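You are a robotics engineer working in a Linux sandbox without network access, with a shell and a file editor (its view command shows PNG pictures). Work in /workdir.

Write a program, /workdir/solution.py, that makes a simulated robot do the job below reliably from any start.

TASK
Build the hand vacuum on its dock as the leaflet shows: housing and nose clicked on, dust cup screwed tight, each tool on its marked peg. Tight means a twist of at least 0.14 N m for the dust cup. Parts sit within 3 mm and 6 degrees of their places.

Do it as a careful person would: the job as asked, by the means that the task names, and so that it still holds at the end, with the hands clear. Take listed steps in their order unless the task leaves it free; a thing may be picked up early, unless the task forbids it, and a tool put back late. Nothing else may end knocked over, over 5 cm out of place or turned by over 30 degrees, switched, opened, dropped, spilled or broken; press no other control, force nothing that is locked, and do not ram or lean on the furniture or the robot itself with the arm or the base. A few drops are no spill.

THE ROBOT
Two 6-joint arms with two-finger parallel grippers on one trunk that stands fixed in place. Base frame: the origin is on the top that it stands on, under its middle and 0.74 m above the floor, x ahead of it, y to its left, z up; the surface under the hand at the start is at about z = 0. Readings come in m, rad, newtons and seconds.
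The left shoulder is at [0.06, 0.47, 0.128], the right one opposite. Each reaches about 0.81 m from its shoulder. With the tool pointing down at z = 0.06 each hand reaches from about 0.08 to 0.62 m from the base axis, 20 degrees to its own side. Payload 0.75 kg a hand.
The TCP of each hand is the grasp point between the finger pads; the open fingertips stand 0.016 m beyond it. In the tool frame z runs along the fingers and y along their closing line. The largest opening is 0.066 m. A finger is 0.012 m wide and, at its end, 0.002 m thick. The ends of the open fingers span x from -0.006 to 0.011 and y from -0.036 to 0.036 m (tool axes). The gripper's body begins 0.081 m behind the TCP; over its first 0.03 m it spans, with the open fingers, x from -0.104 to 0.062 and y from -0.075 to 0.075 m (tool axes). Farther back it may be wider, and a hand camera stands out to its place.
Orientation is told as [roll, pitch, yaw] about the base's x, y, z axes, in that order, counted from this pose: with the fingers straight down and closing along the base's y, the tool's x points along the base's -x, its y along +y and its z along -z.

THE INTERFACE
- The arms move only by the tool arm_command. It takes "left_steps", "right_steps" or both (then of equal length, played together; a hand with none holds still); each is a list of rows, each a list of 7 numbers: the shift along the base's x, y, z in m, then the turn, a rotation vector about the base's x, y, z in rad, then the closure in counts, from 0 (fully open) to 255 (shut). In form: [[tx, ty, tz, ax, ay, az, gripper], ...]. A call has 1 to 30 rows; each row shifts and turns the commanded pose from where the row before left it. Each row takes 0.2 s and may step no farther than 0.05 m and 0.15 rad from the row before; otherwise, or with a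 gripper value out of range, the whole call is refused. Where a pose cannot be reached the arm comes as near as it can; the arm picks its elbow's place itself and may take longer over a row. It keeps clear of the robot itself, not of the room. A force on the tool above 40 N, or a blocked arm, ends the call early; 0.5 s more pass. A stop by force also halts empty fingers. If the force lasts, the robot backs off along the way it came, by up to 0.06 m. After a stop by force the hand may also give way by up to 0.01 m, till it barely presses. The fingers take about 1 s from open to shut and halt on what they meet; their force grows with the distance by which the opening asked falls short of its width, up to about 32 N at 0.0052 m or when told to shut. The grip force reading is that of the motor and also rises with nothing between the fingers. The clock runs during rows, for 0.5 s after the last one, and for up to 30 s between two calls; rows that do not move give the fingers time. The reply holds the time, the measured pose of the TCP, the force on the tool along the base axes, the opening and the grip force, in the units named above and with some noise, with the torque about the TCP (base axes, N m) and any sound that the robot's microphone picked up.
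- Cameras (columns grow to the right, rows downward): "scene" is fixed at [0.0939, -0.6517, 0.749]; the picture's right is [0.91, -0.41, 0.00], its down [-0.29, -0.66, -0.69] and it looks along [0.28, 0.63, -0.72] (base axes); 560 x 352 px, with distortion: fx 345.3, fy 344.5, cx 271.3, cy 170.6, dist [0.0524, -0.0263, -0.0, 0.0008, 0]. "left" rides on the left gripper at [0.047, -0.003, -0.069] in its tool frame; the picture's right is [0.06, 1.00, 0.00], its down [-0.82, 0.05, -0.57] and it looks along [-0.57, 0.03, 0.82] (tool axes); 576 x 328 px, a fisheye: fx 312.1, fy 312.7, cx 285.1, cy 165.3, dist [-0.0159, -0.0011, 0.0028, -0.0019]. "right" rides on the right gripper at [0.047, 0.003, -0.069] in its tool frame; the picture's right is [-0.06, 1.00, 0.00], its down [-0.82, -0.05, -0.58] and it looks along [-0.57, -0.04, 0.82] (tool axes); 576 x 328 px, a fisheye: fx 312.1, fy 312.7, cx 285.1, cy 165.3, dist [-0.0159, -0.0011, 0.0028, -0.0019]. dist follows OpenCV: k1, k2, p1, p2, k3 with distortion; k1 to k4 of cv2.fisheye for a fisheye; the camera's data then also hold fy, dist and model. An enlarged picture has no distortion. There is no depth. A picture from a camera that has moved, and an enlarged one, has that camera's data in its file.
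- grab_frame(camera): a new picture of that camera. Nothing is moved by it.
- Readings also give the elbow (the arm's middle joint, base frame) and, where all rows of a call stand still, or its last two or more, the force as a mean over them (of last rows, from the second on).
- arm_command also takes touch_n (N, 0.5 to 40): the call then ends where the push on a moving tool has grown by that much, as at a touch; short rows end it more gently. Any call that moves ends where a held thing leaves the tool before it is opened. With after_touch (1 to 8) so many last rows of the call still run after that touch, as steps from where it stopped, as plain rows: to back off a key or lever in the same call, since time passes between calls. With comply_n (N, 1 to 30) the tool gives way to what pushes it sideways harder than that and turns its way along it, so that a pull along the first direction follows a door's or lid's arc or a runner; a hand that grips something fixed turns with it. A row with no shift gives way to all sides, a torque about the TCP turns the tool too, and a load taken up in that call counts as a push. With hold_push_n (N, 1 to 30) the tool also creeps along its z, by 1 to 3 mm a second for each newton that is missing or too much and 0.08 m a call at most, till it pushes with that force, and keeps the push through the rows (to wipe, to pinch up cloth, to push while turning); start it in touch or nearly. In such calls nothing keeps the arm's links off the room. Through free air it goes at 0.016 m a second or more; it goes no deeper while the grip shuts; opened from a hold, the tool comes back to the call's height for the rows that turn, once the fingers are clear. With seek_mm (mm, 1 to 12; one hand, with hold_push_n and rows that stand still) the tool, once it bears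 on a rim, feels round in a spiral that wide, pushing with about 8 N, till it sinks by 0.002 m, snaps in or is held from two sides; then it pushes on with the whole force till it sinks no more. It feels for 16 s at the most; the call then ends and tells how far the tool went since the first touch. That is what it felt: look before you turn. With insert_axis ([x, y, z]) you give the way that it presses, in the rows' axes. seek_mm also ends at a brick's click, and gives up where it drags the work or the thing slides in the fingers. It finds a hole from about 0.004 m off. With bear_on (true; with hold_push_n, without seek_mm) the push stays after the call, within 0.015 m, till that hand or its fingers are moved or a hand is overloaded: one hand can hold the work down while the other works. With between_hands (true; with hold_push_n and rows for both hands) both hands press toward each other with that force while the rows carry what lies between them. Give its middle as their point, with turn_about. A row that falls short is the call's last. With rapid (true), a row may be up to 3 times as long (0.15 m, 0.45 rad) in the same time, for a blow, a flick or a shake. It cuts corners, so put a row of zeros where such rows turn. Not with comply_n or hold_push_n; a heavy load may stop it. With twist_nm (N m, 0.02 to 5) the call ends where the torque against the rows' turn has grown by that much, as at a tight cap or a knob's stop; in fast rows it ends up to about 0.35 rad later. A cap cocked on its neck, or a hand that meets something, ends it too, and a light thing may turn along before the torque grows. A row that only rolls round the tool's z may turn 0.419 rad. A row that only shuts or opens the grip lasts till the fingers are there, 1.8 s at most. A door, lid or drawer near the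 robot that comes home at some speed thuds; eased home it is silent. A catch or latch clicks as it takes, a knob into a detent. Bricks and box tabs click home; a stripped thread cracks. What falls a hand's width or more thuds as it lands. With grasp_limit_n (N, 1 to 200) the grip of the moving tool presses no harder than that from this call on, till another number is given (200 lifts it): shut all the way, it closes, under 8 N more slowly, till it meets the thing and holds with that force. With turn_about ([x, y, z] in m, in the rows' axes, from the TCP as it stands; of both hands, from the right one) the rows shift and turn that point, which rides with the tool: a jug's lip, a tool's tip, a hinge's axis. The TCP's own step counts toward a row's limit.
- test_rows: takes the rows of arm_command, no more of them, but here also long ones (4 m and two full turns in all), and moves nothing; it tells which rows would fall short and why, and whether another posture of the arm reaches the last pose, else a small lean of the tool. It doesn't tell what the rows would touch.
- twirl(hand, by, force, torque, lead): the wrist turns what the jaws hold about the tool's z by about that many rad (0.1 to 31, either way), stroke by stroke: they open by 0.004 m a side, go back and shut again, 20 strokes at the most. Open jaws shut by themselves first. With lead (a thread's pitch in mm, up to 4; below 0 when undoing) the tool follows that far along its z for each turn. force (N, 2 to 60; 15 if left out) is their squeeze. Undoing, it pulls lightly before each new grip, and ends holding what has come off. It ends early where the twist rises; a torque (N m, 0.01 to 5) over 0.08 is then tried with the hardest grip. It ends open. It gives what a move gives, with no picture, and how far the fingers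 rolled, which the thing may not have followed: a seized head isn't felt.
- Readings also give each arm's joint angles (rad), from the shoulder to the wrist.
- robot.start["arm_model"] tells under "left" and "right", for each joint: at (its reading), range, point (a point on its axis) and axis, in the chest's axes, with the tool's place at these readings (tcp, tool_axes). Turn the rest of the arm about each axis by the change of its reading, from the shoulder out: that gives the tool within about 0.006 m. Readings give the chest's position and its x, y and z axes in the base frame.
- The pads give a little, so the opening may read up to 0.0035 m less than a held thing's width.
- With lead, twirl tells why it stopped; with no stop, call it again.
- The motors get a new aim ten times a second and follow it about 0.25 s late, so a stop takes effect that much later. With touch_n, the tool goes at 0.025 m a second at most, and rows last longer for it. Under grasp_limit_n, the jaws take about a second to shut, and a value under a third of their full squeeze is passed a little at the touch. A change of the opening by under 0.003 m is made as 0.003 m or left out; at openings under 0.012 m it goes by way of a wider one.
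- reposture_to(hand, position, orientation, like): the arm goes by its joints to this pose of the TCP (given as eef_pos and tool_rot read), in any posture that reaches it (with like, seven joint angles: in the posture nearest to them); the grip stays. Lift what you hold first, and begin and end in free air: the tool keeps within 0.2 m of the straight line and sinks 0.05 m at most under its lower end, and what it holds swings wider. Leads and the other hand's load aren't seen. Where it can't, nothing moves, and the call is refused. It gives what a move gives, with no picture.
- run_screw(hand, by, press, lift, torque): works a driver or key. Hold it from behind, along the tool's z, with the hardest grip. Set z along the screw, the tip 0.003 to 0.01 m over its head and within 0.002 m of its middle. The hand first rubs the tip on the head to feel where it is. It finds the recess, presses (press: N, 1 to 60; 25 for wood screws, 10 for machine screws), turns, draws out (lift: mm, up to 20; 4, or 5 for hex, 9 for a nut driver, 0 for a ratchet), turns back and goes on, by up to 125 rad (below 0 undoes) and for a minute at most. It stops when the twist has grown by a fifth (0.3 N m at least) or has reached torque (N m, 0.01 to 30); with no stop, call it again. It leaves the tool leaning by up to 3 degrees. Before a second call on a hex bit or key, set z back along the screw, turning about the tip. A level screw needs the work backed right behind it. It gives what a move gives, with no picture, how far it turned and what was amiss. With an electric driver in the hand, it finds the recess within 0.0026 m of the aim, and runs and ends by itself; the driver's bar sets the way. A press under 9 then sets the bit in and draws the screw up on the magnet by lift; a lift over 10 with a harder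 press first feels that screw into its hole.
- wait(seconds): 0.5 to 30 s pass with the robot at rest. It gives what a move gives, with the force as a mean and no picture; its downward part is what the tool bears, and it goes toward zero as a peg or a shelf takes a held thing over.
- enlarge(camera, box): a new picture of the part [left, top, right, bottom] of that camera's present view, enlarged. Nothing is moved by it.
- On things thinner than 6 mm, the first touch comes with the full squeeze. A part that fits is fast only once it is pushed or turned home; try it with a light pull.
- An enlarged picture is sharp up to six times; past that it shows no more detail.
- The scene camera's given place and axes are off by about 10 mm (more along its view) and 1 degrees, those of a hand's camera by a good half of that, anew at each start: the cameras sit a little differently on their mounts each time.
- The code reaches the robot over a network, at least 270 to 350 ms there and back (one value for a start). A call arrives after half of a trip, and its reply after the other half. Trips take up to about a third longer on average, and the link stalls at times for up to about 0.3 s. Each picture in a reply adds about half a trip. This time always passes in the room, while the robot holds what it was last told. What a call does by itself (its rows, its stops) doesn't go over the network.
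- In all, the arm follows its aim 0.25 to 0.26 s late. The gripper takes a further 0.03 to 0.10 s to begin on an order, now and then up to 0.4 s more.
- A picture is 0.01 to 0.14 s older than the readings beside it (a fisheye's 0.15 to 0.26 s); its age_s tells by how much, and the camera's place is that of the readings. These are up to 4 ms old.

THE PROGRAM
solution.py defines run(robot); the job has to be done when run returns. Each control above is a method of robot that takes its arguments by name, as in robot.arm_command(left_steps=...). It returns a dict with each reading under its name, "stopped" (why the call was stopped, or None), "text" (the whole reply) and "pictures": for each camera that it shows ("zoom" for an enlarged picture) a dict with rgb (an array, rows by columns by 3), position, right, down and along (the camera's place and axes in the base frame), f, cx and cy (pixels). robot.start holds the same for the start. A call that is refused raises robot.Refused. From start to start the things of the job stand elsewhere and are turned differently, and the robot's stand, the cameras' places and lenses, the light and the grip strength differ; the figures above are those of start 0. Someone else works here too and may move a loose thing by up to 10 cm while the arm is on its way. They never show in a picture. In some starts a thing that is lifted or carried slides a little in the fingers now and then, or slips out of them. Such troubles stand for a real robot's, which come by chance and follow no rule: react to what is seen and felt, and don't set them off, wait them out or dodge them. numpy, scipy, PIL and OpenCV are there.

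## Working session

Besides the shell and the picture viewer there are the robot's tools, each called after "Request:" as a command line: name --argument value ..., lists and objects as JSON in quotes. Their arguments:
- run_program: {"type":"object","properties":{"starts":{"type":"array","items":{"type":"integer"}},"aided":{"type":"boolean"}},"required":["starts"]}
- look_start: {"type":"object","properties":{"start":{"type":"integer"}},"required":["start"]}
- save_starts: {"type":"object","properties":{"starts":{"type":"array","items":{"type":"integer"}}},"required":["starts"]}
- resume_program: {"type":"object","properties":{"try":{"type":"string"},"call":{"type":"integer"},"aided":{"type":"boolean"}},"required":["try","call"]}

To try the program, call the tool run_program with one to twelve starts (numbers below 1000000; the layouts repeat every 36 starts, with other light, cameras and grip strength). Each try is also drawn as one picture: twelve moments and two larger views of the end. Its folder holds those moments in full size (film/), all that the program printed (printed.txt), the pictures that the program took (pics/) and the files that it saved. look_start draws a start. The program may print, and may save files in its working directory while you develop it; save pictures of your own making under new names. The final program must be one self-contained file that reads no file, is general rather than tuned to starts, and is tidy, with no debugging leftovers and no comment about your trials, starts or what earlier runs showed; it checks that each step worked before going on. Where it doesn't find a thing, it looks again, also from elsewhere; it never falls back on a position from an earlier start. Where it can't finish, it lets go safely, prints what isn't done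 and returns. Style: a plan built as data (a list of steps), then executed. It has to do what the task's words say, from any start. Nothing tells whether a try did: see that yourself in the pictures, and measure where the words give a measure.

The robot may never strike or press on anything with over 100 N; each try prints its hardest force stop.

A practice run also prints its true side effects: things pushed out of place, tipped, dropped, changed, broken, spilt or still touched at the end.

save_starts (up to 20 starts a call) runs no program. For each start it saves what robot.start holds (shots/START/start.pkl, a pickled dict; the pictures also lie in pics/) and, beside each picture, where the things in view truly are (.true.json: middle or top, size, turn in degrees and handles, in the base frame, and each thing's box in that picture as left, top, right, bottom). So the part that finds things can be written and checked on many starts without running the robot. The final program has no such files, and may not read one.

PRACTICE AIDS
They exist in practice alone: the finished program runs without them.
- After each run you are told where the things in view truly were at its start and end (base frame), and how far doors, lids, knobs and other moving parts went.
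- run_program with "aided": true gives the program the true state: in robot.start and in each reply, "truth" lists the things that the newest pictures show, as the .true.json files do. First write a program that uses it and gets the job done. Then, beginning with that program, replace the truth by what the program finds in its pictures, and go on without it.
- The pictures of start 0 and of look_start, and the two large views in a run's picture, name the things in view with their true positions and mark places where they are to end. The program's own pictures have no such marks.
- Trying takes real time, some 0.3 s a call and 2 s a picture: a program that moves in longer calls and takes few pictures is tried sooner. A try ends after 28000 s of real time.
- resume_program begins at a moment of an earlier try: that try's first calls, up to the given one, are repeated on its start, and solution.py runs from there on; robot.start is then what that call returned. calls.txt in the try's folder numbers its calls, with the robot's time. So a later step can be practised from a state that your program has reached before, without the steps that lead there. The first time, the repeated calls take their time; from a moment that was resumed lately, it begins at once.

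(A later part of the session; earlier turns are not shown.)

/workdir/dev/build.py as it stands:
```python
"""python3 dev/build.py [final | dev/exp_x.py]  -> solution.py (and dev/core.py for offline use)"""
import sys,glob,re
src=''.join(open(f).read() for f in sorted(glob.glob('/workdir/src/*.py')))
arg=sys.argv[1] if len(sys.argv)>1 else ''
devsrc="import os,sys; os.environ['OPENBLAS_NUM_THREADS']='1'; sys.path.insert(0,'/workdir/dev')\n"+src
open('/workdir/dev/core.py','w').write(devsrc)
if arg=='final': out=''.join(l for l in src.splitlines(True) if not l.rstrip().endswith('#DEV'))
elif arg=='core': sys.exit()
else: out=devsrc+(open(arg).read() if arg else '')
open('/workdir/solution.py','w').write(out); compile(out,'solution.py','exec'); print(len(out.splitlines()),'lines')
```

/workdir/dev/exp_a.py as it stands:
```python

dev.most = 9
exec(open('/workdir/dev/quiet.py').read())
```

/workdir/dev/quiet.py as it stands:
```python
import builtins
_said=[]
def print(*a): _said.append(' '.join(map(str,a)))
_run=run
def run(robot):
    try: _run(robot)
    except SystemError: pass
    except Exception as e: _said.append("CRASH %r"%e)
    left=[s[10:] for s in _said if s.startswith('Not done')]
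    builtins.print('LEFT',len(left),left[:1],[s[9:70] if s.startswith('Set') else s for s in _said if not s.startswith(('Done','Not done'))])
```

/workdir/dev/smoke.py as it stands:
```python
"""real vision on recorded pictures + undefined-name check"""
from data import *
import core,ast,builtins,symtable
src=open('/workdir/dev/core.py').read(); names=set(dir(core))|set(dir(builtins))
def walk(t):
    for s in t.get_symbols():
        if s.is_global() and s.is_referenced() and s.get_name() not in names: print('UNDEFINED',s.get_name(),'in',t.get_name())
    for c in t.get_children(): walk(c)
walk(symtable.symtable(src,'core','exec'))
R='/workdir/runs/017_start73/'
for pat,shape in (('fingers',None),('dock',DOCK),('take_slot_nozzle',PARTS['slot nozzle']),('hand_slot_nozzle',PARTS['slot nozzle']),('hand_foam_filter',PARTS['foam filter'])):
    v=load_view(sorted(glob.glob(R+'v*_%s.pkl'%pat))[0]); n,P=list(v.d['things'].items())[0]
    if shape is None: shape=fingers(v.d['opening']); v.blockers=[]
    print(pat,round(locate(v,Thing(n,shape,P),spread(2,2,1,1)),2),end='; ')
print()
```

```bash
cd /workdir; cat src/h_grips.py src/i_eyes.py
```

```text
# ---------------------------------------------------------------- choosing grips

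# Where a part may be held: at what height, how wide it is there, how far toward the
# fingertips its axis lies, and for the flat nozzles from what side (degrees).
BANDS = {
    'battery handle': [(30, 50, 3), (44, 50, 3)],
    'fan motor': [(35.5, 41, 8), (15, 36, 7)],
    'motor housing': [(22, 50, 3), (34, 50, 3)],
    'foam filter': [(16, 37, 8)],
    'pleated filter': [(27, 29, 7)],
    'mesh shroud': [(26, 43, 4), (38, 43, 4)],
    'dust cup': [(36, 50, 3), (50, 50, 3), (62, 50, 3)],
    'nose cone': [(33, 19, 9)],
    'slot nozzle': [(18, 26, 8), (32, 25.5, 6), (52, 24, 5, 0), (46, 21, 6, 90)],
    'dusting brush': [(18, 26, 8), (36, 34, 6)],
    'wide nozzle': [(12.5, 26, 10, 0), (18, 26, 8), (36, 23, 6, 90), (57, 56.4, 5, 0)],
}
LEDGES = {'motor housing': (48, 44), 'dust cup': (75, 24), 'nose cone': (22, 19)}  # height, and the width above it
TILTS = np.r_[-165:181:15, -52.5, 52.5]  # degrees between the fingers and the part's downward axis
LIFT, SHOVE = 40 * MM, 50 * MM
SHUT = 4 * MM  # opening of fingers that push
Grips = namedtuple('Grips', 'poses widths openings tilts')
Grip = namedtuple('Grip', 'pose width opening')


def spun(place, shape):
    """The poses that the shape's symmetry makes alike."""
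    return place @ pose(axes=about(2, np.arange(0, 360, 10 if shape.round else 180) * DEG))


@cache
def grips(name):
    """Kinds of grip on a part. Each has several tool poses, which its symmetry makes alike."""
    shape, kinds = PARTS[name], []
    alike = np.arange(0, 360, 15 if shape.round else 180)
    for height, width, depth, *side in BANDS[name]:
        sides = side or np.arange(0, alike[1], 15)
        for tilt, heading in grid(TILTS, sides):
            axes = pointing((heading + alike) * DEG, tilt * DEG)
            tools = pose((height * UP - axes @ (3, 0, depth)) * MM, axes)
            way = backed(tools[:1], np.linspace(0, RUN_UP, 9)[:, None])
            palm = shape.distance(carry(tools[0], PALM_BALLS[:, :3])) - PALM_BALLS[:, 3]
            shut = shape.distance(carry(tools[0], finger_points(width * MM)))
            openings = [opening for opening in np.minimum(np.arange(12, 30, 4) + width, 66) * MM
                        if shape.distance(carry(way, finger_points(opening))).min() > 4.4 * MM]
            if palm.min() > 4 * MM and shut.min() > -1.2 * MM and openings:
                kinds.append((tools, width * MM, openings[0], tilt * DEG))
    return Grips(*map(np.array, zip(*kinds)))


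def pressing_grips(name):
    """Kinds of grip that have the lowest corner of each fingertip just over the part's ledge."""
    height, width = LEDGES[name]
    tilts = np.array([15, 25, 35, 45, 55]) * DEG
    axes = np.array([pointing(np.arange(24) * np.pi / 12, tilt) for tilt in tilts])
    tools = pose(((height + 2.5) * UP - axes @ (8, 0, 15.5)) * MM, axes)
    return Grips(tools, np.full(len(tilts), width * MM), np.full(len(tilts), (width + 16) * MM), tilts)


def grip_of(kinds, kind, alike):
    return Grip(kinds.poses[kind, alike], kinds.widths[kind], kinds.openings[kind])


def strain(q):
    """How near a posture is to a stretched elbow, a straight wrist or a joint's stop."""
    stops = np.minimum(q - LOWEST, HIGHEST - q)
    return (np.maximum(1 - stops / (0.3, 0.3, 0.75, 0.3, 0.35, 0.9), 0) ** 2) @ (1, 1, 1.5, 1, 1, 1)


def hardship(cell, arm, thing, tools, openings, rise, least=1.5 * MM):
    """What it costs to hold the thing with each of the tool poses, to lift it and to let it go."""
    stations = np.stack([tools, backed(tools, RUN_UP / 2), backed(tools, RUN_UP),
                         shifted(tools, UP * rise / 2), shifted(tools, UP * rise)], 1)
    q = inverse(arm.side, stations)
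    good = reachable(q).all(1) & (abs(q - q[:, :1]).max((1, 2)) < 0.9)
    costs = cell.whim(len(tools))
    for k in range(5 if rise else 3):
        if good.any():
            room = cell.clearance(arm, q[good, k], openings[good], NOTHING, [thing.name], not arm.other.grips)
            costs[good] += np.maximum(1 - room / (12 * MM), 0) ** 2 * (1.5 if k == 0 else 0.6)
            good[good] = room > least
    slant = abs(tools[:, 2, 1])
    return np.where(good, costs + strain(q).max(1) + 2 * slant ** 2, np.inf)


def grip_costs(cell, arm, thing, kinds, rise=LIFT, among=None):
    """The cost of each kind of grip and each of its poses on the thing."""
    costs = np.full(kinds.poses.shape[:2], np.inf)
    among = np.ones(len(costs), bool) if among is None else among
    tools = thing.pose @ kinds.poses[among].reshape(-1, 4, 4)
    openings = np.repeat(kinds.openings[among], costs.shape[1])
    costs[among] = hardship(cell, arm, thing, tools, openings, rise).reshape(-1, costs.shape[1])
    return costs


def easiest_grip(cell, arms, thing, kinds, liking):
    """The arm and the grip that cost least on a thing which stays where it is."""
    costs = np.array([grip_costs(cell, arm, thing, kinds, 0, np.isfinite(liking)) + liking[:, None] for arm in arms])
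    if not np.isfinite(costs.min()):
        raise NoWay(f'no grip on the {thing.name}')
    k, kind, alike = np.unravel_index(costs.argmin(), costs.shape)
    log('  grip', thing.name, arms[k].name, round(kinds.tilts[kind] / DEG), costs.min().round(2))  #DEV
    return arms[k], grip_of(kinds, kind, alike)


def free_spots(cell, thing, count=6):
    """Level spots, well apart, with much room round them."""
    board, others = cell.things['board'], cell.obstacles([thing.name, 'board'])
    spots = grid(np.arange(0.2, 0.5, 0.02), np.arange(-0.4, 0.41, 0.02), [0.025])
    spots = spots[ground(spots[:, None] + level_grid(0.04, 0.04, 0.04), [board]).all(1)]
    room = np.min([other.shape.distance(local(other.pose, spots)) for other in others], 0)
    worth, chosen = np.minimum(room, 0.075) - 0.06 * norm(spots - thing.centre), []
    worth[room < thing.shape.radius + 8 * MM] = -np.inf
    while len(chosen) < count and np.isfinite(worth).any():
        chosen.append(spots[np.argmax(worth)])
        worth[norm(spots - chosen[-1]) < 0.11] = -np.inf
    return chosen


def resting_places(cell, thing):
    """Free places where the part may stand, then those where it may lie, each with its bother."""
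    standing = [about(2, spin) for spin in np.arange(1 if thing.shape.round else 4) * np.pi / 4]
    lying = [about(2, k * np.pi / 3) @ about(1, LYING[thing.name] * DEG) for k in range(6)]
    for bother, ways in ((1.5, standing), (4, lying)):
        for spot, axes in itertools.product(free_spots(cell, thing), ways):
            yield bother, resting(thing.name, axes, spot, [cell.things['board']])


def grounded(cell, thing):
    """The part on the ground that it is seen just above or in, as the arms misjudge heights a little."""
    rise = resting(thing.name, thing.pose[:3, :3], thing.centre, cell.floors).centre - thing.centre
    return thing.at(shifted(thing.pose, rise * (norm(rise) < 6 * MM)))


Move = namedtuple('Move', 'cost arm grip place')  # no place: straight into the assembly


def plan_move(cell, thing, seat, rise, direct=True):
    """The next grip on a part, and where to set it down first if no grip suits its seat as well."""
    kinds = grips(thing.name)
    upright = abs(kinds.tilts) < 95 * DEG
    liking = 0.6 * ((abs(kinds.tilts) - 35 * DEG) / (50 * DEG)) ** 2 + 0.3 * (kinds.tilts < 0)

    def costs(part, rise=LIFT, among=None):
        return np.array([grip_costs(cell, arm, part, kinds, rise, among) for arm in cell.arms])

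    def cheapest(rest, place=None):
        totals = now.min(2) + rest
        k, kind = np.unravel_index(totals.argmin(), totals.shape)
        return Move(totals[k, kind], cell.arms[k], grip_of(kinds, kind, now[k, kind].argmin()), place)

    now = costs(grounded(cell, thing))
    to_go = costs(thing.at(seat), rise, upright).min(2) + liking  # for each arm and kind of grip
    best = cheapest(to_go + (0 if direct else np.inf))
    for bother, down in resting_places(cell, thing):
        if best.cost < bother + 0.7:
            break
        useful = np.isfinite(now).any((0, 2)) | np.isfinite(to_go).any(0) | upright & (lean(down.pose) < DEG)
        there = costs(down, among=useful).min(2)
        there += bother + min((there + to_go).min(), 20 + 10 * norm(down.centre - seat[:3, 3]))
        best, to_go = min(best, cheapest(there, down.pose), key=lambda move: move.cost), np.minimum(to_go, there)
    if not np.isfinite(best.cost):
        raise NoWay(f'no grip on the {thing.name}')
    return best


def shoves(cell, thing):
    """Points just behind a part from which a fingertip would push it into the open, with their ways and costs."""
    corners, others = carry(thing.pose, thing.shape.corners), cell.obstacles([thing.name, 'board'])
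    floors = cell.things['board'], cell.things['dock']
    for way, across, _ in about(2, np.arange(16) * np.pi / 8).transpose(0, 2, 1):
        moved = corners + np.linspace(0, SHOVE, 6)[:, None, None] * way
        rooms = np.min([other.shape.distance(local(other.pose, moved)).min(1) for other in others], 0)
        if rooms.min() < min(rooms[0], 0) - 4 * MM:
            continue
        goal = grounded(cell, thing.at(shifted(thing.pose, SHOVE * way)))
        cost = min(6, *(grip_costs(cell, arm, goal, grips(thing.name)).min() for arm in cell.arms))
        cost += 5 * norm(goal.centre - floors[0].centre) - 40 * min(rooms[-1], FAR)
        for aside in np.linspace(-0.7, 0.7, 5) * ((corners - thing.centre) @ across).max():
            path = thing.centre + aside * across + np.outer(np.arange(-60, 20) * MM, way)
            path[:, 2] = ground(path[:, None] + level_grid(0.006, 0.006, 0.006), floors).max(1) + 4 * MM
            path[:, 2] = np.maximum.accumulate(path[::-1, 2])[::-1]
            apart = thing.shape.distance(local(thing.pose, path))
            tip = path[np.argmax(apart < 8 * MM)]
            if thing.shape.distance(local(thing.pose, tip + np.outer(np.arange(30) * MM, way))).min() < -2 * MM:
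                yield tip, way, cost + 20 * abs(aside)


def plan_shove(cell, thing):
    """An arm, and the poses between which its shut fingers push a part to where it can be taken."""
    axes = pointing(*grid(np.arange(0, 360, 20), (0, 20, 35, 50, 65)).T * DEG)
    points, choices = carry(pose(axes=axes), finger_points(SHUT)), []
    lowest = points[np.arange(len(axes)), points[..., 2].argmin(1)]
    for (tip, way, cost), arm in itertools.product(shoves(cell, thing), cell.arms):
        starts = pose(tip - lowest, axes)
        room = thing.shape.distance(local(thing.pose, carry(starts, finger_points(SHUT)))).min(1)
        costs = np.where(room > -3 * MM, cost + 100 * np.maximum(3 * MM - room, 0), np.inf)
        for share in (0, 0.4, 0.8, 1.2):
            tools = shifted(starts, share * SHOVE * way)
            costs += hardship(cell, arm, thing, tools, np.full(len(axes), SHUT), 0) / 2
        start = starts[costs.argmin()]
        choices.append((costs.min(), arm, start, shifted(start, 1.2 * SHOVE * way)))
        if np.isfinite(costs.min()): log('   ', arm.name, tip, way, costs.min().round(2), start[:3, 2])  #DEV
    cost, *shove = min(choices, key=lambda choice: choice[0], default=[np.inf])
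    if not np.isfinite(cost):
        raise NoWay(f'no grip on the {thing.name}, and no way to push it')
    log('shove', round(cost, 2), shove[0].name, shove[1][:3, 3], shove[2][:3, 3], shove[1][:3, 2])  #DEV
    return shove


def plan_stroke(cell, arm, thing):
    """The grip that turns an upright part farthest clockwise with ease, and the angle of that turn."""
    kinds = grips(thing.name)
    low = kinds.poses[:, 0, 2, 3] < 0.65 * thing.shape.height
    costs = grip_costs(cell, arm, thing, kinds, 0, low & (kinds.tilts > -1e-3) & (kinds.tilts < 70 * DEG))
    q = inverse(arm.side, thing.pose @ kinds.poses)
    worst, strokes = costs, []
    for count in range(1, 9):
        jump = abs(np.roll(q, count, 1) - np.roll(q, count - 1, 1)).max(2)
        worst = np.where(jump < 0.6, np.maximum(worst, np.roll(costs, count, 1)), np.inf)
        totals = worst + 4 / count + 0.5 * kinds.tilts[:, None]
        strokes.append((totals.min(), count, *np.unravel_index(totals.argmin(), totals.shape)))
    cost, count, kind, alike = min(strokes)
    if not np.isfinite(cost):
        raise NoWay(f'no way to turn the {thing.name}')
    log('  stroke', arm.name, 'tilt', round(kinds.tilts[kind] / DEG), 'by', count * 15, 'cost', cost.round(2), q[kind, alike], q[kind, alike - count])  #DEV
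    return grip_of(kinds, kind, alike), count * 15 * DEG


# ---------------------------------------------------------------- looking

SWEEP = [(0.47, 0.33), (0.33, 0.45), (0.2, 0.33), (0.36, 0.2), (0.18, 0.1), (0.34, 0.0)]
FRINGE = [(0.03, 0.16), (0.28, 0.58), (0.54, 0.48)]  # where only a part that has rolled away would lie
STEEP, FLAT = np.arange(0.6, 1.5, 0.12), np.arange(0.3, 1.0, 0.15)  # elevations of a camera
NEAR, HIGH = (0.19, 0.23, 0.28, 0.34), (0.42, 0.46, 0.38, 0.34, 0.3)  # its distances, the best first


class Eyes:
    """Keeps what the cell knows of the things up to date."""

    def __init__(self, cell):
        self.cell, self.things = cell, cell.things

    def others(self, *but):
        """The things that may hide another."""
        return self.cell.obstacles(['board', 'unknown', 'berth', *but])

    def sight(self, arm, point, half, distances, elevations, liking, things=()):
        """A picture of the point from where little hides the things. `liking` prices each line of sight."""
        q, choices = self.cell.viewpoints(arm, point, distances, elevations)
        eyes = (forward(arm.side, q) @ arm.mount)[:, :3, 3]
        costs = (liking(unit(point - eyes)) + 5 * abs(choices[:, 2] - distances[0]) + 0.4 * strain(q)
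                 + 0.3 * norm((q - arm.joints) * LEVERS) + self.cell.whim(len(q)))
        order = np.argsort(costs)[:20]
        if things:
            spots = np.vstack([carry(thing.pose, thing.shape.corners) for thing in things])
            spots = spots[norm(spots - point) < half]
            blockers = self.others(*(thing.name for thing in things)) + [arm.other.outline()] * arm.other.grips
            costs[order] += [3 * hidden(spots, eye, blockers).mean() for eye in eyes[order]]
        for k in sorted(order, key=costs.__getitem__)[:5]:
            with suppress(NoWay):
                self.cell.travel(arm, q[k])
                return arm.picture(point, half)
        raise NoWay(f'the {arm.name} camera gets no view')

    def two_sights(self, point, half, distances, elevations, liking=lambda rays: 0, things=()):
        """Pictures of the point from two different sides."""
        arm = self.cell.nearer_arm(point)
        first = self.sight(arm, point, half, distances, elevations, liking, things)

        def elsewhere(rays):
            return liking(rays) + 5 * np.maximum(rays @ unit(point - first.eye) - 0.65, 0)

        return [first, self.sight(arm, point, half, distances, elevations, elsewhere, things)]

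    def sweep(self, arm, elevation, spots=SWEEP):
        """Pictures of the arm's half of the table."""
        views = []
        for x, y in spots:
            point = np.array([x, y * arm.side, 0.02])
            ahead = pointing(np.arctan2(*(point - shoulder(arm.side))[1::-1]), np.pi / 2 - elevation)[:, 2]
            with suppress(NoWay):
                views.append(self.sight(arm, point, None, HIGH, STEEP, lambda rays: 1.5 * norm(rays - ahead)))
                keep('raw', views[-1])  #DEV
        return views

    def survey(self):
        """Calibrates the arms, and finds the board, the leaflet, the dock and the parts. Names those beyond doubt."""
        cell, views, dock = self.cell, [], None
        for arm in cell.arms:
            arm.reset_aim()
            cell.park(arm)
        calibration = Calibration(cell)
        for arm in cell.arms:
            views += self.sweep(arm, 1.25 - 0.15 * (cell.setbacks % 3))
            if not dock:
                view, dock = find_dock(views[::-1])
                calibration.add(view, dock, dock.pose)
            calibration.look_round(arm, dock)
        cell.park(cell.arms[-1])
        for view in views:
            view.recalibrate()
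        board = find_upright(views, 'board', BOARD, (0.33, 0, 0), 0.06, 0.14)
        leaflet = find_upright(views, 'leaflet', LEAFLET, board.pose[:3, 3] + (0.28, 0, 0), 0.06, 0.14)
        self.things.clear()
        self.things.update(board=board, dock=dock, leaflet=leaflet)
        guesses = find_parts(views, list(PARTS), self.others(), [board])
        self.things.update({guess.thing.name: guess.thing for guess in guesses})
        log('found', [(g.thing.name[:4], round(float(g.share), 2)) for g in guesses]); dev.check(self.things)  #DEV
        return [thing.name for thing, _, share in guesses if share > 0.4 and ground(thing.centre, [board])]

    def close_up(self, name, loose):
        """Finds out from two sides exactly how a part lies. Tells whether it is there at all."""
        thing, known, floors = self.things[name], self.others(name), self.cell.floors
        spot, axis = np.r_[thing.centre[:2], TABLE[0, 2]], thing.pose[:3, 2]
        try:
            views = self.two_sights(thing.centre, 0.075, NEAR, STEEP, things=[thing],
                                    liking=lambda rays: abs(rays[:, 2] + 0.8) + 0.8 * abs(abs(rays @ axis) - 0.65))
        finally:
            del self.things[name]
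        guesses = [refine(views, thing, flat=False), *explain(views, spot, [name], known, floors)]
        if ranked(guesses)[0].share < 0.45:
            guesses += explain(views, spot, [other for other in loose if other != name], known, floors)
        log('look', name, [(g.thing.name[:4], int(g.evidence), round(float(g.share), 2), int(lean(g.thing.pose) / DEG)) for g in ranked(guesses)[:6]])  #DEV
        thing, _, share = ranked(guesses)[0]
        scores = fit(views, [thing], [spread(2, 2, 3, 5)], known, reaches=(8, 6, 4, 3, 2, 1.5))
        for view in views:
            align_mouth(view, thing)
        for view in views: keep('look ' + name, view, [thing], known)  #DEV
        log('  fit', scores.round(2), thing.centre, round(lean(thing.pose) / DEG, 1))  #DEV
        if share > (0.3 if thing.name == name else 0.5) and scores.min() > MET:
            if thing.name == 'foam filter' and lean(thing.pose) > 120 * DEG:
                thing.pose = thing.pose @ pose(2 * thing.shape.middle, about(0, np.pi))
            self.things[thing.name] = thing
        return name in self.things

    def find(self, name, loose):
        """Finds a loose part exactly: where it was, else round there, else anywhere on the table."""
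        last, wrong = self.things.get(name), []
        if last and self.close_up(name, loose):
            return self.things[name]
        for elevation, spots in [(None, None)] * bool(last) + [(1.25, SWEEP), (0.9, SWEEP + FRINGE)]:
            if spots:
                views = [view for arm in self.cell.arms for view in self.sweep(arm, elevation, spots)]
            else:
                views = self.two_sights(np.r_[last.centre[:2], 0.02], 0.22, HIGH[2:], STEEP[3:])
                for view in views: keep('round', view)  #DEV
            for _ in range(2):
                found = find_parts(views, [name], self.others() + wrong, self.cell.floors)
                log('search', name, elevation, [(g.thing.centre, g.share) for g in found])  #DEV
                if not found:
                    break
                self.things[name] = found[0].thing
                wrong.append(found[0].thing)
                if self.close_up(name, loose):
                    return self.things[name]
        raise Trouble(f'the {name} is nowhere to be seen')

    def find_dock(self, built):
        """Finds the dock anew, and takes what is built on it to have gone along."""
        dock, others = self.things['dock'], self.others('dock')
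        for distances in (HIGH[3:], HIGH):
            views = self.two_sights(dock.centre, 0.55 * distances[0], distances, STEEP[2:])
            seen = dock.at(dock.pose)
            if locate(views[1], seen, spread(3, 1.5, 0.5, 1.5), others) < WELL_MET:
                _, seen = find_dock(views)
                others = self.others('dock', *built)
            seen.pose = pose((*seen.pose[:2, 3], dock.pose[2, 3]), about(2, yaw(seen.pose)))
            search(views, seen, spread(3, 1.5, 0.3, 1.5), others)
            scores = fit(views, [seen], [spread(3, 1.5, 0.3, 1.5)], others)
            log('dock again', scores.round(2), (gap(seen.pose, dock.pose) * np.repeat([1e3, 1 / DEG], 3)).round(1))  #DEV
            for view in views: keep('dock again', view, [seen], others)  #DEV
            if scores.min() > MET:
                shift = level(seen.pose) @ invert(dock.pose)
                for name in ('dock', *built):
                    self.things[name].pose = shift @ self.things[name].pose
                return
        raise Trouble('the dock is not to be seen')

    def look_in_hand(self, arm):
        """Measures how the part sits in the fingers."""
        part, view = arm.load, arm.picture()
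        if part.name in SOFT:
            share = np.clip((arm.opening + MM) / arm.grip.width, 0.7, 1)
            part.shape = Squashed(PARTS[part.name], arm.grasp[:3, 1], share)
        taken, unsure, others = part.at(part.pose), spread(2.5, 2.5, 4, 2), self.others()
        score = locate(view, part, unsure, others)
        for swung in swings(view, arm.pose, taken, others) if score < WELL_MET else ():
            own = locate(view, swung, unsure, others, scales=[1])
            if own > max(score + 0.1, WELL_MET):
                part.pose, score = swung.pose, own
        log('  in hand', round(score, 2), 'moved', (gap(invert(arm.pose) @ part.pose, invert(arm.grasp), part.shape.middle) * np.repeat([1e3, 1 / DEG], 3)).round(1), 'width', arm.opening)  #DEV
        keep('hand ' + part.name, view, [part], self.others())  #DEV
        if score < MET:
            raise Unseen(f'the {part.name} is not in the fingers as it was taken')
        arm.grasp = invert(part.pose) @ arm.pose
        return view

    def compare(self, own, side, part, base, others):
        """Fits a part and its base to two pictures. The first has the say on where the part is."""
        seen, unsure, priors = part.at(part.pose), spread(2, 1.5, 0.5, 0.7), [part.pose, base.pose]
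        locate(side, seen, unsure, [base, *others], scales=(1, 1.5, 3))
        side.pose = shifted(side.pose, part.centre - seen.centre)
        for scale in (1, 1.5, 3):
            part.pose, base.pose = priors
            search([own, side], base, scale * unsure, [part, *others])
            scores = fit([own, side], [part, base], [spread(1, 1, 1.5, 0.2), scale * unsure], others, priors=priors)
            log('  compare', scores.round(2).tolist(), 'base moved', ((base.pose - priors[1])[:3, 3] * 1e3).round(1), 'lean', round(lean(base.pose) / DEG, 1))  #DEV
            if scores[:, 1].min() > MET:
                break
        keep('own ' + part.name, own, [part, base], others); keep('side ' + part.name, side, [part, base], others)  #DEV
        if scores[:, 1].min() < MET:
            raise Unseen(f'the {part.name} or its place is not where it should be seen')
```

```bash
cd /workdir; cat src/j_hands.py
```

```text
# ---------------------------------------------------------------- taking and leaving

STRIDE = 10 * MM  # shorter steps get lost in the joints' friction
BEARING = 5  # N by which the load on the tool grows where a part is set on something
TIGHT = 0.26  # N m of twist as the wrists read it, which is up to 0.08 too much


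class Hands:
    """Takes parts, carries them and lets them go."""

    def __init__(self, cell, eyes):
        self.cell, self.eyes = cell, eyes

    def reach_for(self, arm, thing, grip):
        """Brings the open fingers round a thing, after a last look at it from close by."""
        q = inverse(arm.side, backed(thing.pose @ grip.pose, RUN_UP * np.c_[[1, 1.3, 1.6]]))
        room = np.nan_to_num(self.cell.clearance(arm, q, alone=True), nan=-1)
        self.cell.travel(arm, q[np.argmax(np.minimum(room, 6 * MM))])
        arm.jaws(grip.opening)
        before = thing.pose  #DEV
        view, others = arm.picture(thing.centre, 0.06), self.eyes.others()
        score = locate(view, thing, spread(1.5, 1, 0.5, 1.5), others, scales=(1, 1, 2))
        log('reach', thing.name, arm.name, 'score', round(score, 2), 'share', round(certainty(view, thing), 2), (gap(thing.pose, before, thing.shape.middle) * np.repeat([1e3, 1 / DEG], 3)).round(1))  #DEV
        keep('take ' + thing.name, view, [thing], others)  #DEV
        if score < MET:
            raise Trouble(f'the {thing.name} is no longer where it was')
        arm.grip = grip
        arm.slide(backed(thing.pose @ grip.pose, 25 * MM), 0.1, hold=0)
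        arm.slide(thing.pose @ grip.pose, 0.05, touch_n=15)
        arm.settle(thing.pose @ grip.pose, within=(1.2, 1.5, 2), rounds=2)

    @staticmethod
    def shut(arm, thing):
        arm.jaws(0, SOFT.get(thing.name, 200))
        log('  shut', arm.opening, 'for', arm.grip.width, arm.cell.state[arm.name + '_grasp_force'])  #DEV
        if abs(arm.opening - arm.grip.width) > (14 if thing.name in SOFT else 7) * MM:
            raise Trouble(f'the fingers missed the {thing.name}')

    def take(self, arm, thing, grip):
        self.reach_for(arm, thing, grip)
        self.shut(arm, thing)
        arm.load, arm.grasp = thing, grip.pose
        self.lift(arm)
        self.eyes.look_in_hand(arm)

    def lift(self, arm, least=LIFT):
        """Raises what the hand holds straight up till it is clear of all round it."""
        goals = shifted(arm.pose, np.outer(np.arange(least, 0.13, 0.01), UP))
        q = inverse(arm.side, goals)
        if reachable(q).any():
            room = self.cell.clearance(arm, q[reachable(q)], alone=True)
            arm.slide(goals[reachable(q)][np.argmax(np.minimum(room, 10 * MM))], 0.06)

    def let_go(self, arm):
        """Opens the fingers and draws them away."""
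        if arm.load:
            arm.load.shape = PARTS[arm.load.name]
        arm.load, arm.claimed = None, arm.claimed[:0]
        arm.jaws(max(arm.grip.opening, arm.opening + 8 * MM))
        arm.grip, arm.aim_known = None, False
        self.cell.withdraw(arm)

    def carry_over(self, arm, places, rise, bothers=0):
        """Brings the held part to some height over that one of the places which suits the arm best."""
        tools = places @ arm.grasp
        costs = bothers + hardship(self.cell, arm, arm.load, tools, np.full(len(tools), arm.grip.opening), rise, 0)
        costs += 0.1 * np.nan_to_num(norm((inverse(arm.side, tools) - arm.joints) * LEVERS))
        log('  over', costs.min().round(2))  #DEV
        for k in np.argsort(costs)[:min(4, np.isfinite(costs).sum())]:
            with suppress(NoWay):
                self.cell.travel(arm, inverse(arm.side, shifted(tools[k], rise * UP)))
                return places[k]
        raise NoWay(f'the {arm.load.name} cannot be set down with this grip')

    @staticmethod
    def sink(arm, place, entry, beyond):
        """Lowers the held part to its entry, then in strides till it bears. Returns its height over the place."""
        goal, foot, free = place @ arm.grasp, invert(arm.grasp)[:3, 3], arm.wrench[2]
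        first = entry + 1.5 * MM
        for stop in np.linspace(first, -beyond, int((first + beyond) / STRIDE + 0.7) + 1):
            arm.ease(shifted(goal, stop * UP), foot, hold=2)
            log('    sink', round(stop * 1e3, 1), 'off', (gap(arm.load.pose, place) * np.repeat([1e3, 1 / DEG], 3)).round(1), arm.wrench.round(2))  #DEV
            if arm.wrench[2] - free > BEARING and gap(arm.load.pose, place)[2] > stop + 1.5 * MM:
                break
        height = gap(arm.load.pose, place)[2]
        arm.relax()
        return height

    def tighten(self, arm, thing, angle):
        """Turns a thing in strokes of this angle, in steps that shorten as the twist grows. Tells if it got tight."""
        turns = about(2, -np.arange(0, angle + DEG, 5 * DEG))
        arc, twist = inverse(arm.side, level(thing.pose) @ pose(axes=turns) @ arm.grip.pose), 0
        for _ in range(int(20 / angle)):
            self.shut(arm, thing)
            rest = arc[1:]
            while len(rest) and twist < TIGHT:
                piece, rest = np.split(rest, [3 if twist < 0.12 else 1])
                arm.follow(piece, 0.16, hold=0, push=4)
                twist = (arm.wrench[5] - arm.other.wrench[5]) / 2
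                log('    turn', len(rest), round(twist, 2), 'off', (gap(arm.pose @ invert(arm.grip.pose), thing.pose) * np.repeat([1e3, 1 / DEG], 3)).round(1), arm.wrench.round(2), arm.other.wrench.round(2), self.cell.heard)  #DEV
            arm.relax()
            if twist >= TIGHT:
                return True
            arm.jaws(arm.grip.opening)
            arm.follow(arc[::-1], 0.2)
        return False

    def has_room(self, arm, place):
        """Whether the hand, as it now holds the part, stays clear of all else with the part in this place."""
        return self.cell.clearance(arm, inverse(arm.side, place @ arm.grasp)[None], cargo=NOTHING, alone=True) > 0

    def set_down(self, arm, places, bothers):
        """Stands or lays the held part on one of the places, turned about its axis as suits the arm."""
        turned = np.concatenate([spun(place, PARTS[arm.load.name]) for place in places])
        for _ in range(3):
            place = self.carry_over(arm, turned, LIFT, np.repeat(bothers, len(turned) // len(places)))
            with suppress(Unseen):
                self.eyes.look_in_hand(arm)
            if self.has_room(arm, place):
                arm.slide(shifted(place, 15 * MM * UP) @ arm.grasp, 0.06)
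                self.sink(arm, place, 3 * MM, 6 * MM)
                return self.let_go(arm)
        raise NoWay(f'the {arm.load.name} keeps sliding in the fingers')

    def put_aside(self, arm):
        """Sets the held part down at a free spot: standing or lying, else as it is held."""
        part = arm.load
        bothers, places = zip(*((bother, down.pose) for bother, down in resting_places(self.cell, part)))
        with suppress(NoWay):
            return self.set_down(arm, places, bothers)
        axes = about(2, np.arange(12) * np.pi / 6) @ part.pose[:3, :3]
        places = np.array([resting(part.name, own, spot, self.cell.floors).pose
                           for spot in free_spots(self.cell, part) for own in axes])
        for height in (0, 6 * MM, 14 * MM):
            with suppress(NoWay):
                return self.set_down(arm, shifted(places, height * UP), np.zeros(len(places)))
        raise NoWay(f'the {part.name} cannot be set down')

    def free(self, arm):
        """Leaves the hand empty and away from what it has touched."""
        if arm.load:
            self.cell.call('wait', seconds=1.5)
            if arm.opening > 0.4 * arm.grip.width:
                self.lift(arm, least=10 * MM)
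                with suppress(Unseen):
                    self.eyes.look_in_hand(arm)
                return self.put_aside(arm)
            arm.load.pose = resting(arm.load.name, arm.load.pose[:3, :3], arm.load.centre, self.cell.floors).pose
        if arm.grip:
            self.let_go(arm)
        elif arm.opening < 15 * MM:
            self.cell.withdraw(arm)
            arm.jaws(WIDEST)

    def shove(self, thing):
        """Pushes a part out of a spot where no grip reaches it."""
        arm, start, end = plan_shove(self.cell, thing)
        self.cell.park(arm)
        arm.jaws(SHUT)
        self.cell.travel(arm, inverse(arm.side, backed(start, RUN_UP)))
        arm.slide(start, 0.05, touch_n=15)
        arm.settle(start, within=(2, 1.5, 3), rounds=2)
        arm.slide(end, 0.025, touch_n=15)
        thing.pose = shifted(thing.pose, SHOVE * unit(gap(end, start)[:3]))
        self.free(arm)
```

```bash
cd /workdir; cat src/k_job.py
```

```text
# ---------------------------------------------------------------- the job

@dataclass(eq=False)
class Step:
    """A method of the job, and what it works on. Lengths are in millimetres."""
    action: str
    part: str = ''
    base: str = ''
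    place: tuple = (0, 0, 0)  # of the part's foot, in the frame of the base
    depth: float = 0  # how far over its place the part first meets the assembly
    rest: float = 0  # how far over its place it may come to rest before it is clicked or screwed home
    drop: float = 0  # how far over its place the fingers must let it go

    @property
    def entry(self):
        """How far the hand lowers the part after that has met the assembly, in metres."""
        return (self.depth - self.drop) * MM

    @property
    def rise(self):
        return self.entry + HEADROOM

    def __str__(self):
        return ACTIONS[self.action].format(**vars(self))


ACTIONS = {'survey': 'find the dock and the parts', 'secure': 'keep the parts from rolling off the board',
           'put': 'put the {part} on the {base}', 'click': 'click the {part} home',
           'screw': 'screw the {part} tight', 'review': 'look over the work'}
PLAN = [
    Step('survey'),
    Step('secure'),
    Step('put', 'battery handle', 'dock', SOCKET_AT / MM, depth=18),
    Step('put', 'fan motor', 'battery handle', (0, 0, 58), depth=12),
    Step('put', 'motor housing', 'battery handle', (0, 0, 58), depth=38, rest=2),
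    Step('click', 'motor housing'),
    Step('put', 'foam filter', 'motor housing', (0, 0, 48), depth=34, drop=12),
    Step('put', 'pleated filter', 'motor housing', (0, 0, 70), depth=12),
    Step('put', 'mesh shroud', 'motor housing', (0, 0, 59.5), depth=47),
    Step('put', 'dust cup', 'motor housing', (0, 0, 48), depth=63, rest=11),
    Step('screw', 'dust cup'),
    Step('put', 'nose cone', 'dust cup', (0, 0, 75), depth=12, rest=2),
    Step('click', 'nose cone'),
    Step('put', 'slot nozzle', 'dock', PEGS_AT[0] / MM, depth=18),
    Step('put', 'dusting brush', 'dock', PEGS_AT[1] / MM, depth=18),
    Step('put', 'wide nozzle', 'dock', PEGS_AT[2] / MM, depth=18),
    Step('review'),
]
PUTTING = {step.part: step for step in PLAN if step.action == 'put'}
TOWER = list(PUTTING)[:8]  # the parts of the vacuum itself, from the bottom up
MOST_SETBACKS = 16
ROLL = 20 * MM  # how far a lying part may roll by itself
HEADROOM, HOVER = 22 * MM, 11 * MM  # heights over the assembly at which a part arrives and is lined up


class Job:
    """Carries out the plan. A step that fails raises Trouble, and is begun again after a look round."""

    def __init__(self, robot):
        self.cell = Cell(robot)
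        self.eyes = Eyes(self.cell)
        self.hands = Hands(self.cell, self.eyes)
        self.things, self.done = self.cell.things, set()

    @property
    def left(self):
        return [step for step in PLAN if step not in self.done]

    @property
    def built(self):
        return [name for name, step in PUTTING.items() if step in self.done]

    @property
    def loose(self):
        return [name for name in PUTTING if name not in self.built]

    def is_fast(self, name):
        return any(step.part == name and step.action != 'put' for step in self.done)

    def carry_out(self):
        shaken = False
        while self.left and self.cell.setbacks < MOST_SETBACKS:
            try:
                if shaken:
                    self.recover()
                step, shaken = self.left[0], False
                log('=====', step); dev.checkpoint(self, step)  #DEV
                getattr(self, step.action)(step)
                self.done.add(step)
                print('Done:', step)
            except (Trouble, ValueError, LookupError) as trouble:
                print('Setback:', trouble)
                log('##### TROUBLE', trouble); dev.trouble()  #DEV
                self.cell.setbacks, shaken = self.cell.setbacks + 1, True
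            if self.cell.heard.rfind('pop') > self.cell.heard.rfind('snap'):
                print('A click has come undone.')
                self.done, self.cell.heard = {step for step in self.done if step.action != 'click'}, ''

    def recover(self):
        for arm in self.cell.arms:
            self.hands.free(arm)
        if self.done:
            self.check_assembly()

    def clear_hands(self):
        for move, arm in itertools.product((self.hands.free, self.cell.park), self.cell.arms):
            with suppress(Trouble):
                move(arm)

    # ------------------------------------------------------------ the assembly as it is seen

    def seat(self, step):
        base = level(self.things['dock'].pose) if step.base == 'dock' else self.seat(PUTTING[step.base])
        return base @ pose(np.array(step.place) * MM)

    def release(self, step):
        """Where the part is when the fingers let it go."""
        return shifted(self.seat(step), UP * step.drop * MM)

    def measure(self, step, own, side):
        """How far two pictures show the part from its seat. The assembly is taken to be where it is seen."""
        part, dock, seat = self.things[step.part], self.things['dock'], self.seat(step)
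        names = TOWER[:TOWER.index(step.part)] if step.base != 'dock' else []
        members = [(PARTS[name], invert(seat) @ self.seat(PUTTING[name])) for name in names]
        base = Thing(step.base, Group(members or [(DOCK, invert(seat) @ dock.pose)]), seat)
        self.eyes.compare(own, side, part, base, self.eyes.others(step.part, *names or ['dock']))
        entry = 0.5 * step.depth * MM * UP
        move = np.r_[gap(base.pose, seat, entry)[:3], 0, 0, 0 if names else wrap(yaw(base.pose) - yaw(seat))]
        for name in {'dock', *self.built} & set(self.things) - {step.part}:
            self.things[name].pose = nudged(self.things[name].pose, move, seat[:3, 3])
        error = gap(part.pose, self.seat(step))[:3]
        log('   error', (error * 1e3).round(1), 'lean', round(lean(part.pose) / DEG, 1), 'yaw', round(wrap(yaw(part.pose) - yaw(self.seat(step)), np.pi) / DEG, 1))  #DEV
        return error

    def watch(self, arm, step, point, half):
        """Brings the other hand's camera to look at the joint from the side."""
        along, things = unit(arm.pose[:3, 1] * (1, 1, 0)), [self.things[step.part], self.things[step.base]]
        return self.eyes.sight(arm.other, point, half, NEAR, FLAT, things=things,
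                               liking=lambda rays: 2 * abs(rays[:, 2] + 0.45) + 0.5 * abs(abs(rays @ along) - 0.7))

    def sits(self, step, own, side, unsure=2):
        """Whether two pictures show the part in its place, where it may be so many mm higher or lower than thought."""
        part, rest = self.things[step.part], 0 if self.is_fast(step.part) else step.rest
        locate(own, part, spread(1.5, unsure, 1.5, 1.5), self.eyes.others())
        error, seat = self.measure(step, own, side), self.seat(step)
        twist = 0 if part.shape.round else abs(wrap(yaw(part.pose) - yaw(seat), np.pi))
        if norm(error[:2]) > 4 * MM or not -4 < error[2] / MM < rest + 4 or max(lean(part.pose), twist) > 4.5 * DEG:
            return False
        part.pose = shifted(seat, UP * np.clip(error[2], 0, rest * MM))
        return True

    def stands(self, step):
        """Whether a part is in its place, after two looks if need be. Raises Unseen if it is not even near."""
        seen, shape = None, PARTS[step.part]
        slope = -0.6 if shape.round else -0.9  # of the line of sight
        for again in (0, 1):
            part = self.things[step.part] = Thing(step.part, shape, self.seat(step))
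            point = carry(part.pose, shape.middle / 2) + again * UP * step.depth / 3 * MM
            views = self.eyes.two_sights(point, 0.075, NEAR[1 + again:], np.r_[FLAT[1:], STEEP[4:]],
                                         lambda rays: 2 * abs(rays[:, 2] - slope), [part])
            if again and (guess := perched(views, part, step.depth * MM)).share > 0.3:
                part.pose = guess.thing.pose
            with suppress(Unseen):
                if self.sits(step, *views):
                    return True
                seen = part
        del self.things[step.part]
        if not seen:
            raise Unseen(f'the {step.part} is not on the {step.base}')
        self.things[step.part] = seen
        return False

    def check_assembly(self):
        """Finds the dock again, and looks from the top down which parts are in their places."""
        self.eyes.find_dock(self.built)
        covered = False
        for name, step in reversed(PUTTING.items()):
            part, seat = self.things.get(name), self.seat(step)
            if part and norm((part.centre - seat[:3, 3])[:2]) > 25 * MM:
                continue
            if covered and name in TOWER:
                self.things.setdefault(name, Thing(name, PARTS[name], seat))
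                self.done.add(step)
                continue
            self.done.discard(step)
            with suppress(Unseen):
                if self.stands(step) or self.is_fast(name):
                    self.done.add(step)
                covered = name in TOWER
            if step not in self.done: log('##### NOT IN PLACE', name, covered)  #DEV

    # ------------------------------------------------------------ the actions

    def survey(self, step):
        sure = self.eyes.survey()
        for name in PARTS:
            if name not in sure:
                with suppress(Trouble):
                    self.eyes.find(name, self.loose)

    def review(self, step):
        self.check_assembly()
        if self.left != [step]:
            raise Trouble('the work has come apart')

    def secure(self, step):
        """Moves parts that might roll off the board to its free spots, the nearest to its edge first."""
        leeways = {name: leeway(self.things[name], self.things['board']) for name in self.loose if name in self.things}
        log('leeways', {k: round(v * 1e3) for k, v in leeways.items() if v < 1})  #DEV
        for name in sorted(leeways, key=leeways.get):
            if leeways[name] < ROLL and self.cell.setbacks < 2:
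                self.fetch(PUTTING[name], direct=False)

    def fetch(self, step, direct=True):
        """Takes a part. Returns the arm if its grip suits the part's place, else sets the part down for a new one."""
        part = self.eyes.find(step.part, self.loose)
        try:
            move = plan_move(self.cell, part, self.release(step), step.rise, direct)
        except NoWay:
            return self.hands.shove(part)
        log('plan', round(move.cost, 2), move.arm.name, 'tilt', round(np.arccos(-move.grip.pose[2, 2]) / DEG), 'direct' if move.place is None else move.place[:3, 3])  #DEV
        self.done, self.cell.heard = {other for other in self.done if other.part != step.part}, ''
        self.hands.take(move.arm, part, move.grip)
        return move.arm if move.place is None else self.hands.set_down(move.arm, [move.place], [0])

    def put(self, step):
        for _ in range(5):
            if arm := self.fetch(step):
                places = spun(self.release(step), PARTS[step.part])
                return self.put_on(arm, step, self.hands.carry_over(arm, places, step.rise))
        raise Trouble(f'no grip on the {step.part} suits its place')

    def put_on(self, arm, step, place):
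        """Lines the held part up by sight, lowers it into its place and lets it go."""
        part = arm.load
        point, half = self.seat(step)[:3, 3] + UP * (0.7 * step.depth + 8) * MM, (45 + 0.6 * step.depth) * MM
        tool, entry = place @ arm.grasp, step.entry
        claimed = inverse(arm.side, np.array([tool, backed(tool, RUN_UP), shifted(tool, UP * entry)]))
        arm.claimed = claimed[reachable(claimed)]
        arm.slide(shifted(tool, (entry + HOVER) * UP), 0.05)
        side = self.watch(arm, step, point, half)
        for attempt in range(6):
            place = self.line_up(arm, step, place, entry, side, point, half)
            dither = about(2, 2.4 * attempt) @ (0.6 * MM * np.sqrt(attempt), 0, 0)
            short = self.hands.sink(arm, shifted(place, dither), entry, 0 if step.drop else 3 * MM)
            log('  short', round(short * 1e3, 1), self.cell.heard)  #DEV
            if short < (step.rest + 6 + step.drop / 2) * MM:
                break
            entry = min(short, entry)
            arm.slide(shifted(place, (entry + HOVER) * UP) @ arm.grasp, 0.04)
            side = arm.other.picture(point, half)
        else:
            raise Trouble(f'the {step.part} does not go into its place')
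        self.hands.let_go(arm)
        part.pose = shifted(part.pose, -UP * (short + step.drop * MM - np.clip(short, 0, step.rest * MM)))
        self.inspect(arm, step, 2 + step.rest / 4)

    def line_up(self, arm, step, place, entry, side, point, half):
        """Brings the held part over its seat, a stride above its entry. Returns the place as now seen."""
        for attempt in range(3):
            error = self.measure(step, self.eyes.look_in_hand(arm), side)
            arm.grasp = invert(arm.load.pose) @ arm.pose
            if lean(arm.load.pose) > 15 * DEG:
                raise Trouble(f'the {step.part} has swung round in the fingers')
            seats = spun(self.release(step), PARTS[step.part])
            place = min(seats, key=lambda T: abs(wrap(yaw(T) - yaw(place))))
            twist = abs(wrap(yaw(arm.load.pose) - yaw(place))) * (not arm.load.shape.round)
            low = gap(arm.load.pose, place)[2] < entry + HOVER / 2
            if attempt == 2 or norm(error[:2]) < 4 * MM and max(lean(arm.load.pose), twist) < 3.5 * DEG and not low:
                break
            arm.ease(shifted(place, (entry + HOVER) * UP) @ arm.grasp, invert(arm.grasp)[:3, 3], hold=2)
            side = arm.other.picture(point, half)
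        if not self.hands.has_room(arm, place):
            raise Trouble(f'the {step.part} has slid too far in the fingers')
        return place

    def inspect(self, arm, step, unsure):
        """Looks with both hands at a part that the one has just let go."""
        part = self.things[step.part]
        point = carry(part.pose, part.shape.middle / 2)
        if not self.sits(step, arm.picture(part.centre, 0.07), arm.other.picture(point, 0.075), unsure):
            raise Trouble(f'the {step.part} does not sit in its place')

    def click(self, step):
        """Presses with the fingertips on the assembly's topmost ledge, ever harder, till it snaps."""
        if 'snap' in self.cell.heard:
            return
        top = copy(self.things[[name for name in self.built if name in LEDGES][-1]])
        kinds = pressing_grips(top.name)
        arm, grip = easiest_grip(self.cell, self.cell.arms, top, kinds, 0.3 * kinds.tilts)
        self.hands.reach_for(arm, top, grip)
        self.hands.shut(arm, top)
        goal = arm.pose
        for push in (8, 13, 18, 22, 26, 30, 33):
            arm.slide(shifted(goal, UP * (arm.pose[2, 3] - goal[2, 3])), hold=2, push=push)
            log('    press', push, 'off', (gap(arm.pose, goal) * np.repeat([1e3, 1 / DEG], 3)).round(1), arm.wrench.round(2), self.cell.heard)  #DEV
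            if 'snap' in self.cell.heard or arm.pose[2, 3] < goal[2, 3] - 10 * MM:
                break
        arm.relax()
        self.hands.let_go(arm)
        if 'snap' not in self.cell.heard:
            raise Trouble(f'the {step.part} does not click')
        self.things[step.part].pose = self.seat(PUTTING[step.part])

    def screw(self, step):
        """Turns the part clockwise, stroke by stroke, while the other hand holds its base."""
        putting = PUTTING[step.part]
        part, base = copy(self.things[step.part]), copy(self.things[putting.base])
        arm, kinds = self.cell.nearer_arm(part.centre), grips(base.name)
        flat = np.where((kinds.tilts > 55 * DEG) & (kinds.tilts < 95 * DEG), 1 - np.sin(kinds.tilts), np.inf)
        holder, hold = easiest_grip(self.cell, [arm.other], base, kinds, flat)
        self.hands.reach_for(holder, base, hold)
        self.hands.shut(holder, base)
        grip, angle = plan_stroke(self.cell, arm, part)
        self.hands.reach_for(arm, part, grip)
        tight = self.hands.tighten(arm, part, angle)
        self.hands.let_go(arm)
        self.hands.let_go(holder)
        if not tight:
            raise Trouble(f'the {step.part} does not get tight')
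        self.things[step.part].pose = self.seat(putting)
        self.inspect(arm, putting, 2)
        if gap(self.things[step.part].pose, self.seat(putting))[2] > 3 * MM:
            raise Trouble(f'the {step.part} has jammed short of its place')
        self.things[step.part].pose = self.seat(putting)


def run(robot):
    job = Job(robot)
    dev.resume(job, globals())  #DEV
    try:
        job.carry_out()
    finally:
        dev.ending()  #DEV
        job.clear_hands()
        for step in job.left:
            print('Not done:', step)
```

```bash
cd /workdir; python3 dev/build.py dev/exp_a.py; cd dev; timeout 500 python3 smoke.py 2>&1 | tail -15; cat dry.py | head -80
```

```text
2450 lines
UNDEFINED z in top
UNDEFINED x0 in top
UNDEFINED x1 in top
UNDEFINED y0 in top
UNDEFINED y1 in top
UNDEFINED box in top
UNDEFINED place in top
UNDEFINED step in top
fingers 0.71; dock 0.54; take_slot_nozzle 0.61; hand_slot_nozzle 0.56; hand_foam_filter 0.31; 
"""python3 dev/dry.py [starts]: the whole job with perfect eyes and arms; tests control flow and the planners"""
from data import *
import core,json,time,sys,traceback,os
class Fake:
    class Refused(Exception): pass
    def __init__(s,st): s.start=pickle.load(open(f'/workdir/shots/{st%36}/start.pkl','rb'))
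    def wait(s,**k): return {}
def truth(st):
    T={}
    for f in glob.glob(f'/workdir/shots/{st%36}/pics/*.true.json'):
        d=json.load(open(f)); d=d if isinstance(d,list) else d.get('things',d); T.update({t['name']:t for t in d})
    return T
def world(st,rng):
    T=truth(st); b=T['hand vacuum board']['centre']; l=T.get('hand vacuum leaflet',{'centre':(0.61,-0.03)})['centre']; d=T['charging dock']
    W={'board':Thing('board',BOARD,pose((b[0],b[1],0))),'leaflet':Thing('leaflet',LEAFLET,pose((l[0],l[1],0))),'dock':Thing('dock',DOCK,pose((*d['centre'][:2],BOARD_TOP),about(2,d['yaw']*DEG)))}
    for n,sh in PARTS.items():
        if n not in T: continue
        t=T[n]; tilt=(t.get('tilt',0) or 0)*DEG
        R=about(2,rng.uniform(0,7))@about(1,tilt); c=sh.corners@R.T; W[n]=Thing(n,sh,pose(np.array(t['centre'])-(c.min(0)+c.max(0))/2,R))
    gt=pickle.load(open('/workdir/tmp/gt.pkl','rb')).get(f'/workdir/runs/010_start{st}',{})
    for n,(p,s) in gt.items(): W[n]=Thing(n,PARTS[n],p)
    for n,sh in PARTS.items():
        while n not in W:
            t=resting(n,np.eye(3),np.r_[rng.uniform((0.2,-0.38),(0.46,0.38)),0],[W['board']])
            if min(o.shape.distance(local(o.pose,t.centre[None]))[0] for k,o in W.items() if k!='board')>0.05: W[n]=t
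    return W
class V:
    def __init__(s,arm): s.pose=arm.pose@arm.mount; s.eye=s.pose[:3,3]
stats=dict(rows=0,pics=0)
def send(s,aims,hold=2,**o):
    stats['rows']+=len(aims)+hold+4
    if len(aims): s.cell.state[s.name+'_joint angles']=np.insert(aims[-1],2,0)
    s.cell.state[s.name+'_grip_width']=s.grip.width if s.grips and s.grip else WIDEST*(1-s.closure/255)
    if s.load: s.load.pose=s.pose@invert(s.grasp)
def aim_for(s,q,push=0):
    if push>15: s.cell.heard='snap'
    if push==4: s.cell.turns=getattr(s.cell,'turns',0)+1
    s.cell.state[s.name+'_moment']=[0,0,0.6*(push==4 and s.cell.turns>140)]
    return q
def picture(s,*a): stats['pics']+=1; return V(s)
Arm.send,Arm.aim_for,Arm.picture,Arm.reset_aim=send,aim_for,picture,lambda s:setattr(s,"aim_known",True)
core.locate=lambda *a,**k:0.5; core.search=lambda *a,**k:None; core.fit=lambda v,t,*a,**k:np.full((len(t),len(v)),0.5); core.certainty=lambda *a:0.7
core.refine=lambda v,t,flat:Guess(t,50,0.7); core.explain=lambda *a:[]; core.keep=lambda *a,**k:None; dev.checkpoint=lambda *a:None; dev.strokes=1
if __name__=='__main__':
    starts=list(map(int,sys.argv[1:])) or range(36); out=[]
    def lg(*a):
        if len(starts)==1 and os.environ.get('V'): print(*a)
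        a0=str(a[0]).strip()
        if a0=='leeways': out.append(str({k:v for k,v in a[1].items() if v<20}))
        if a0=='=====' and a[1].action=='put': out.append(' '+a[1].part[:4]+':')
        if a0=='plan': out.append('%s%d%s'%(a[2][0],a[4],'(%.1f)'%a[1] if isinstance(a[5],str) else '>'))
        if a0=='grip': out.append('[%s%d %.1f]'%(a[2][0],a[3],a[4]))
        if a0=='stroke': out.append('[%s%d by %d %.1f]'%(a[1][0],a[3],a[5],a[7]))
        if a0.startswith('#'): out.append('<<%s>>'%a[1])
    core.log=lg; core.print=lambda *a:None
    if len(starts)>1: dev.trouble=lambda:None
    for st in starts:
        job=Job(Fake(st)); cell=job.cell; cell.state=dict(cell.state); out.clear(); t0=time.process_time(); stats.update(rows=0,pics=0)
        for a in cell.arms: cell.park(a)
        job.things.clear(); job.things.update(world(st,np.random.default_rng(st))); job.done=set(PLAN[:1])
        core.MOST_SETBACKS=3; job.carry_out(); job.clear_hands()
        print(st,''.join(out),'| left',len(job.left),'cpu %.0f s, robot %.0f s, %d pics'%(time.process_time()-t0,stats['rows']*0.2,stats['pics']),flush=True)
```

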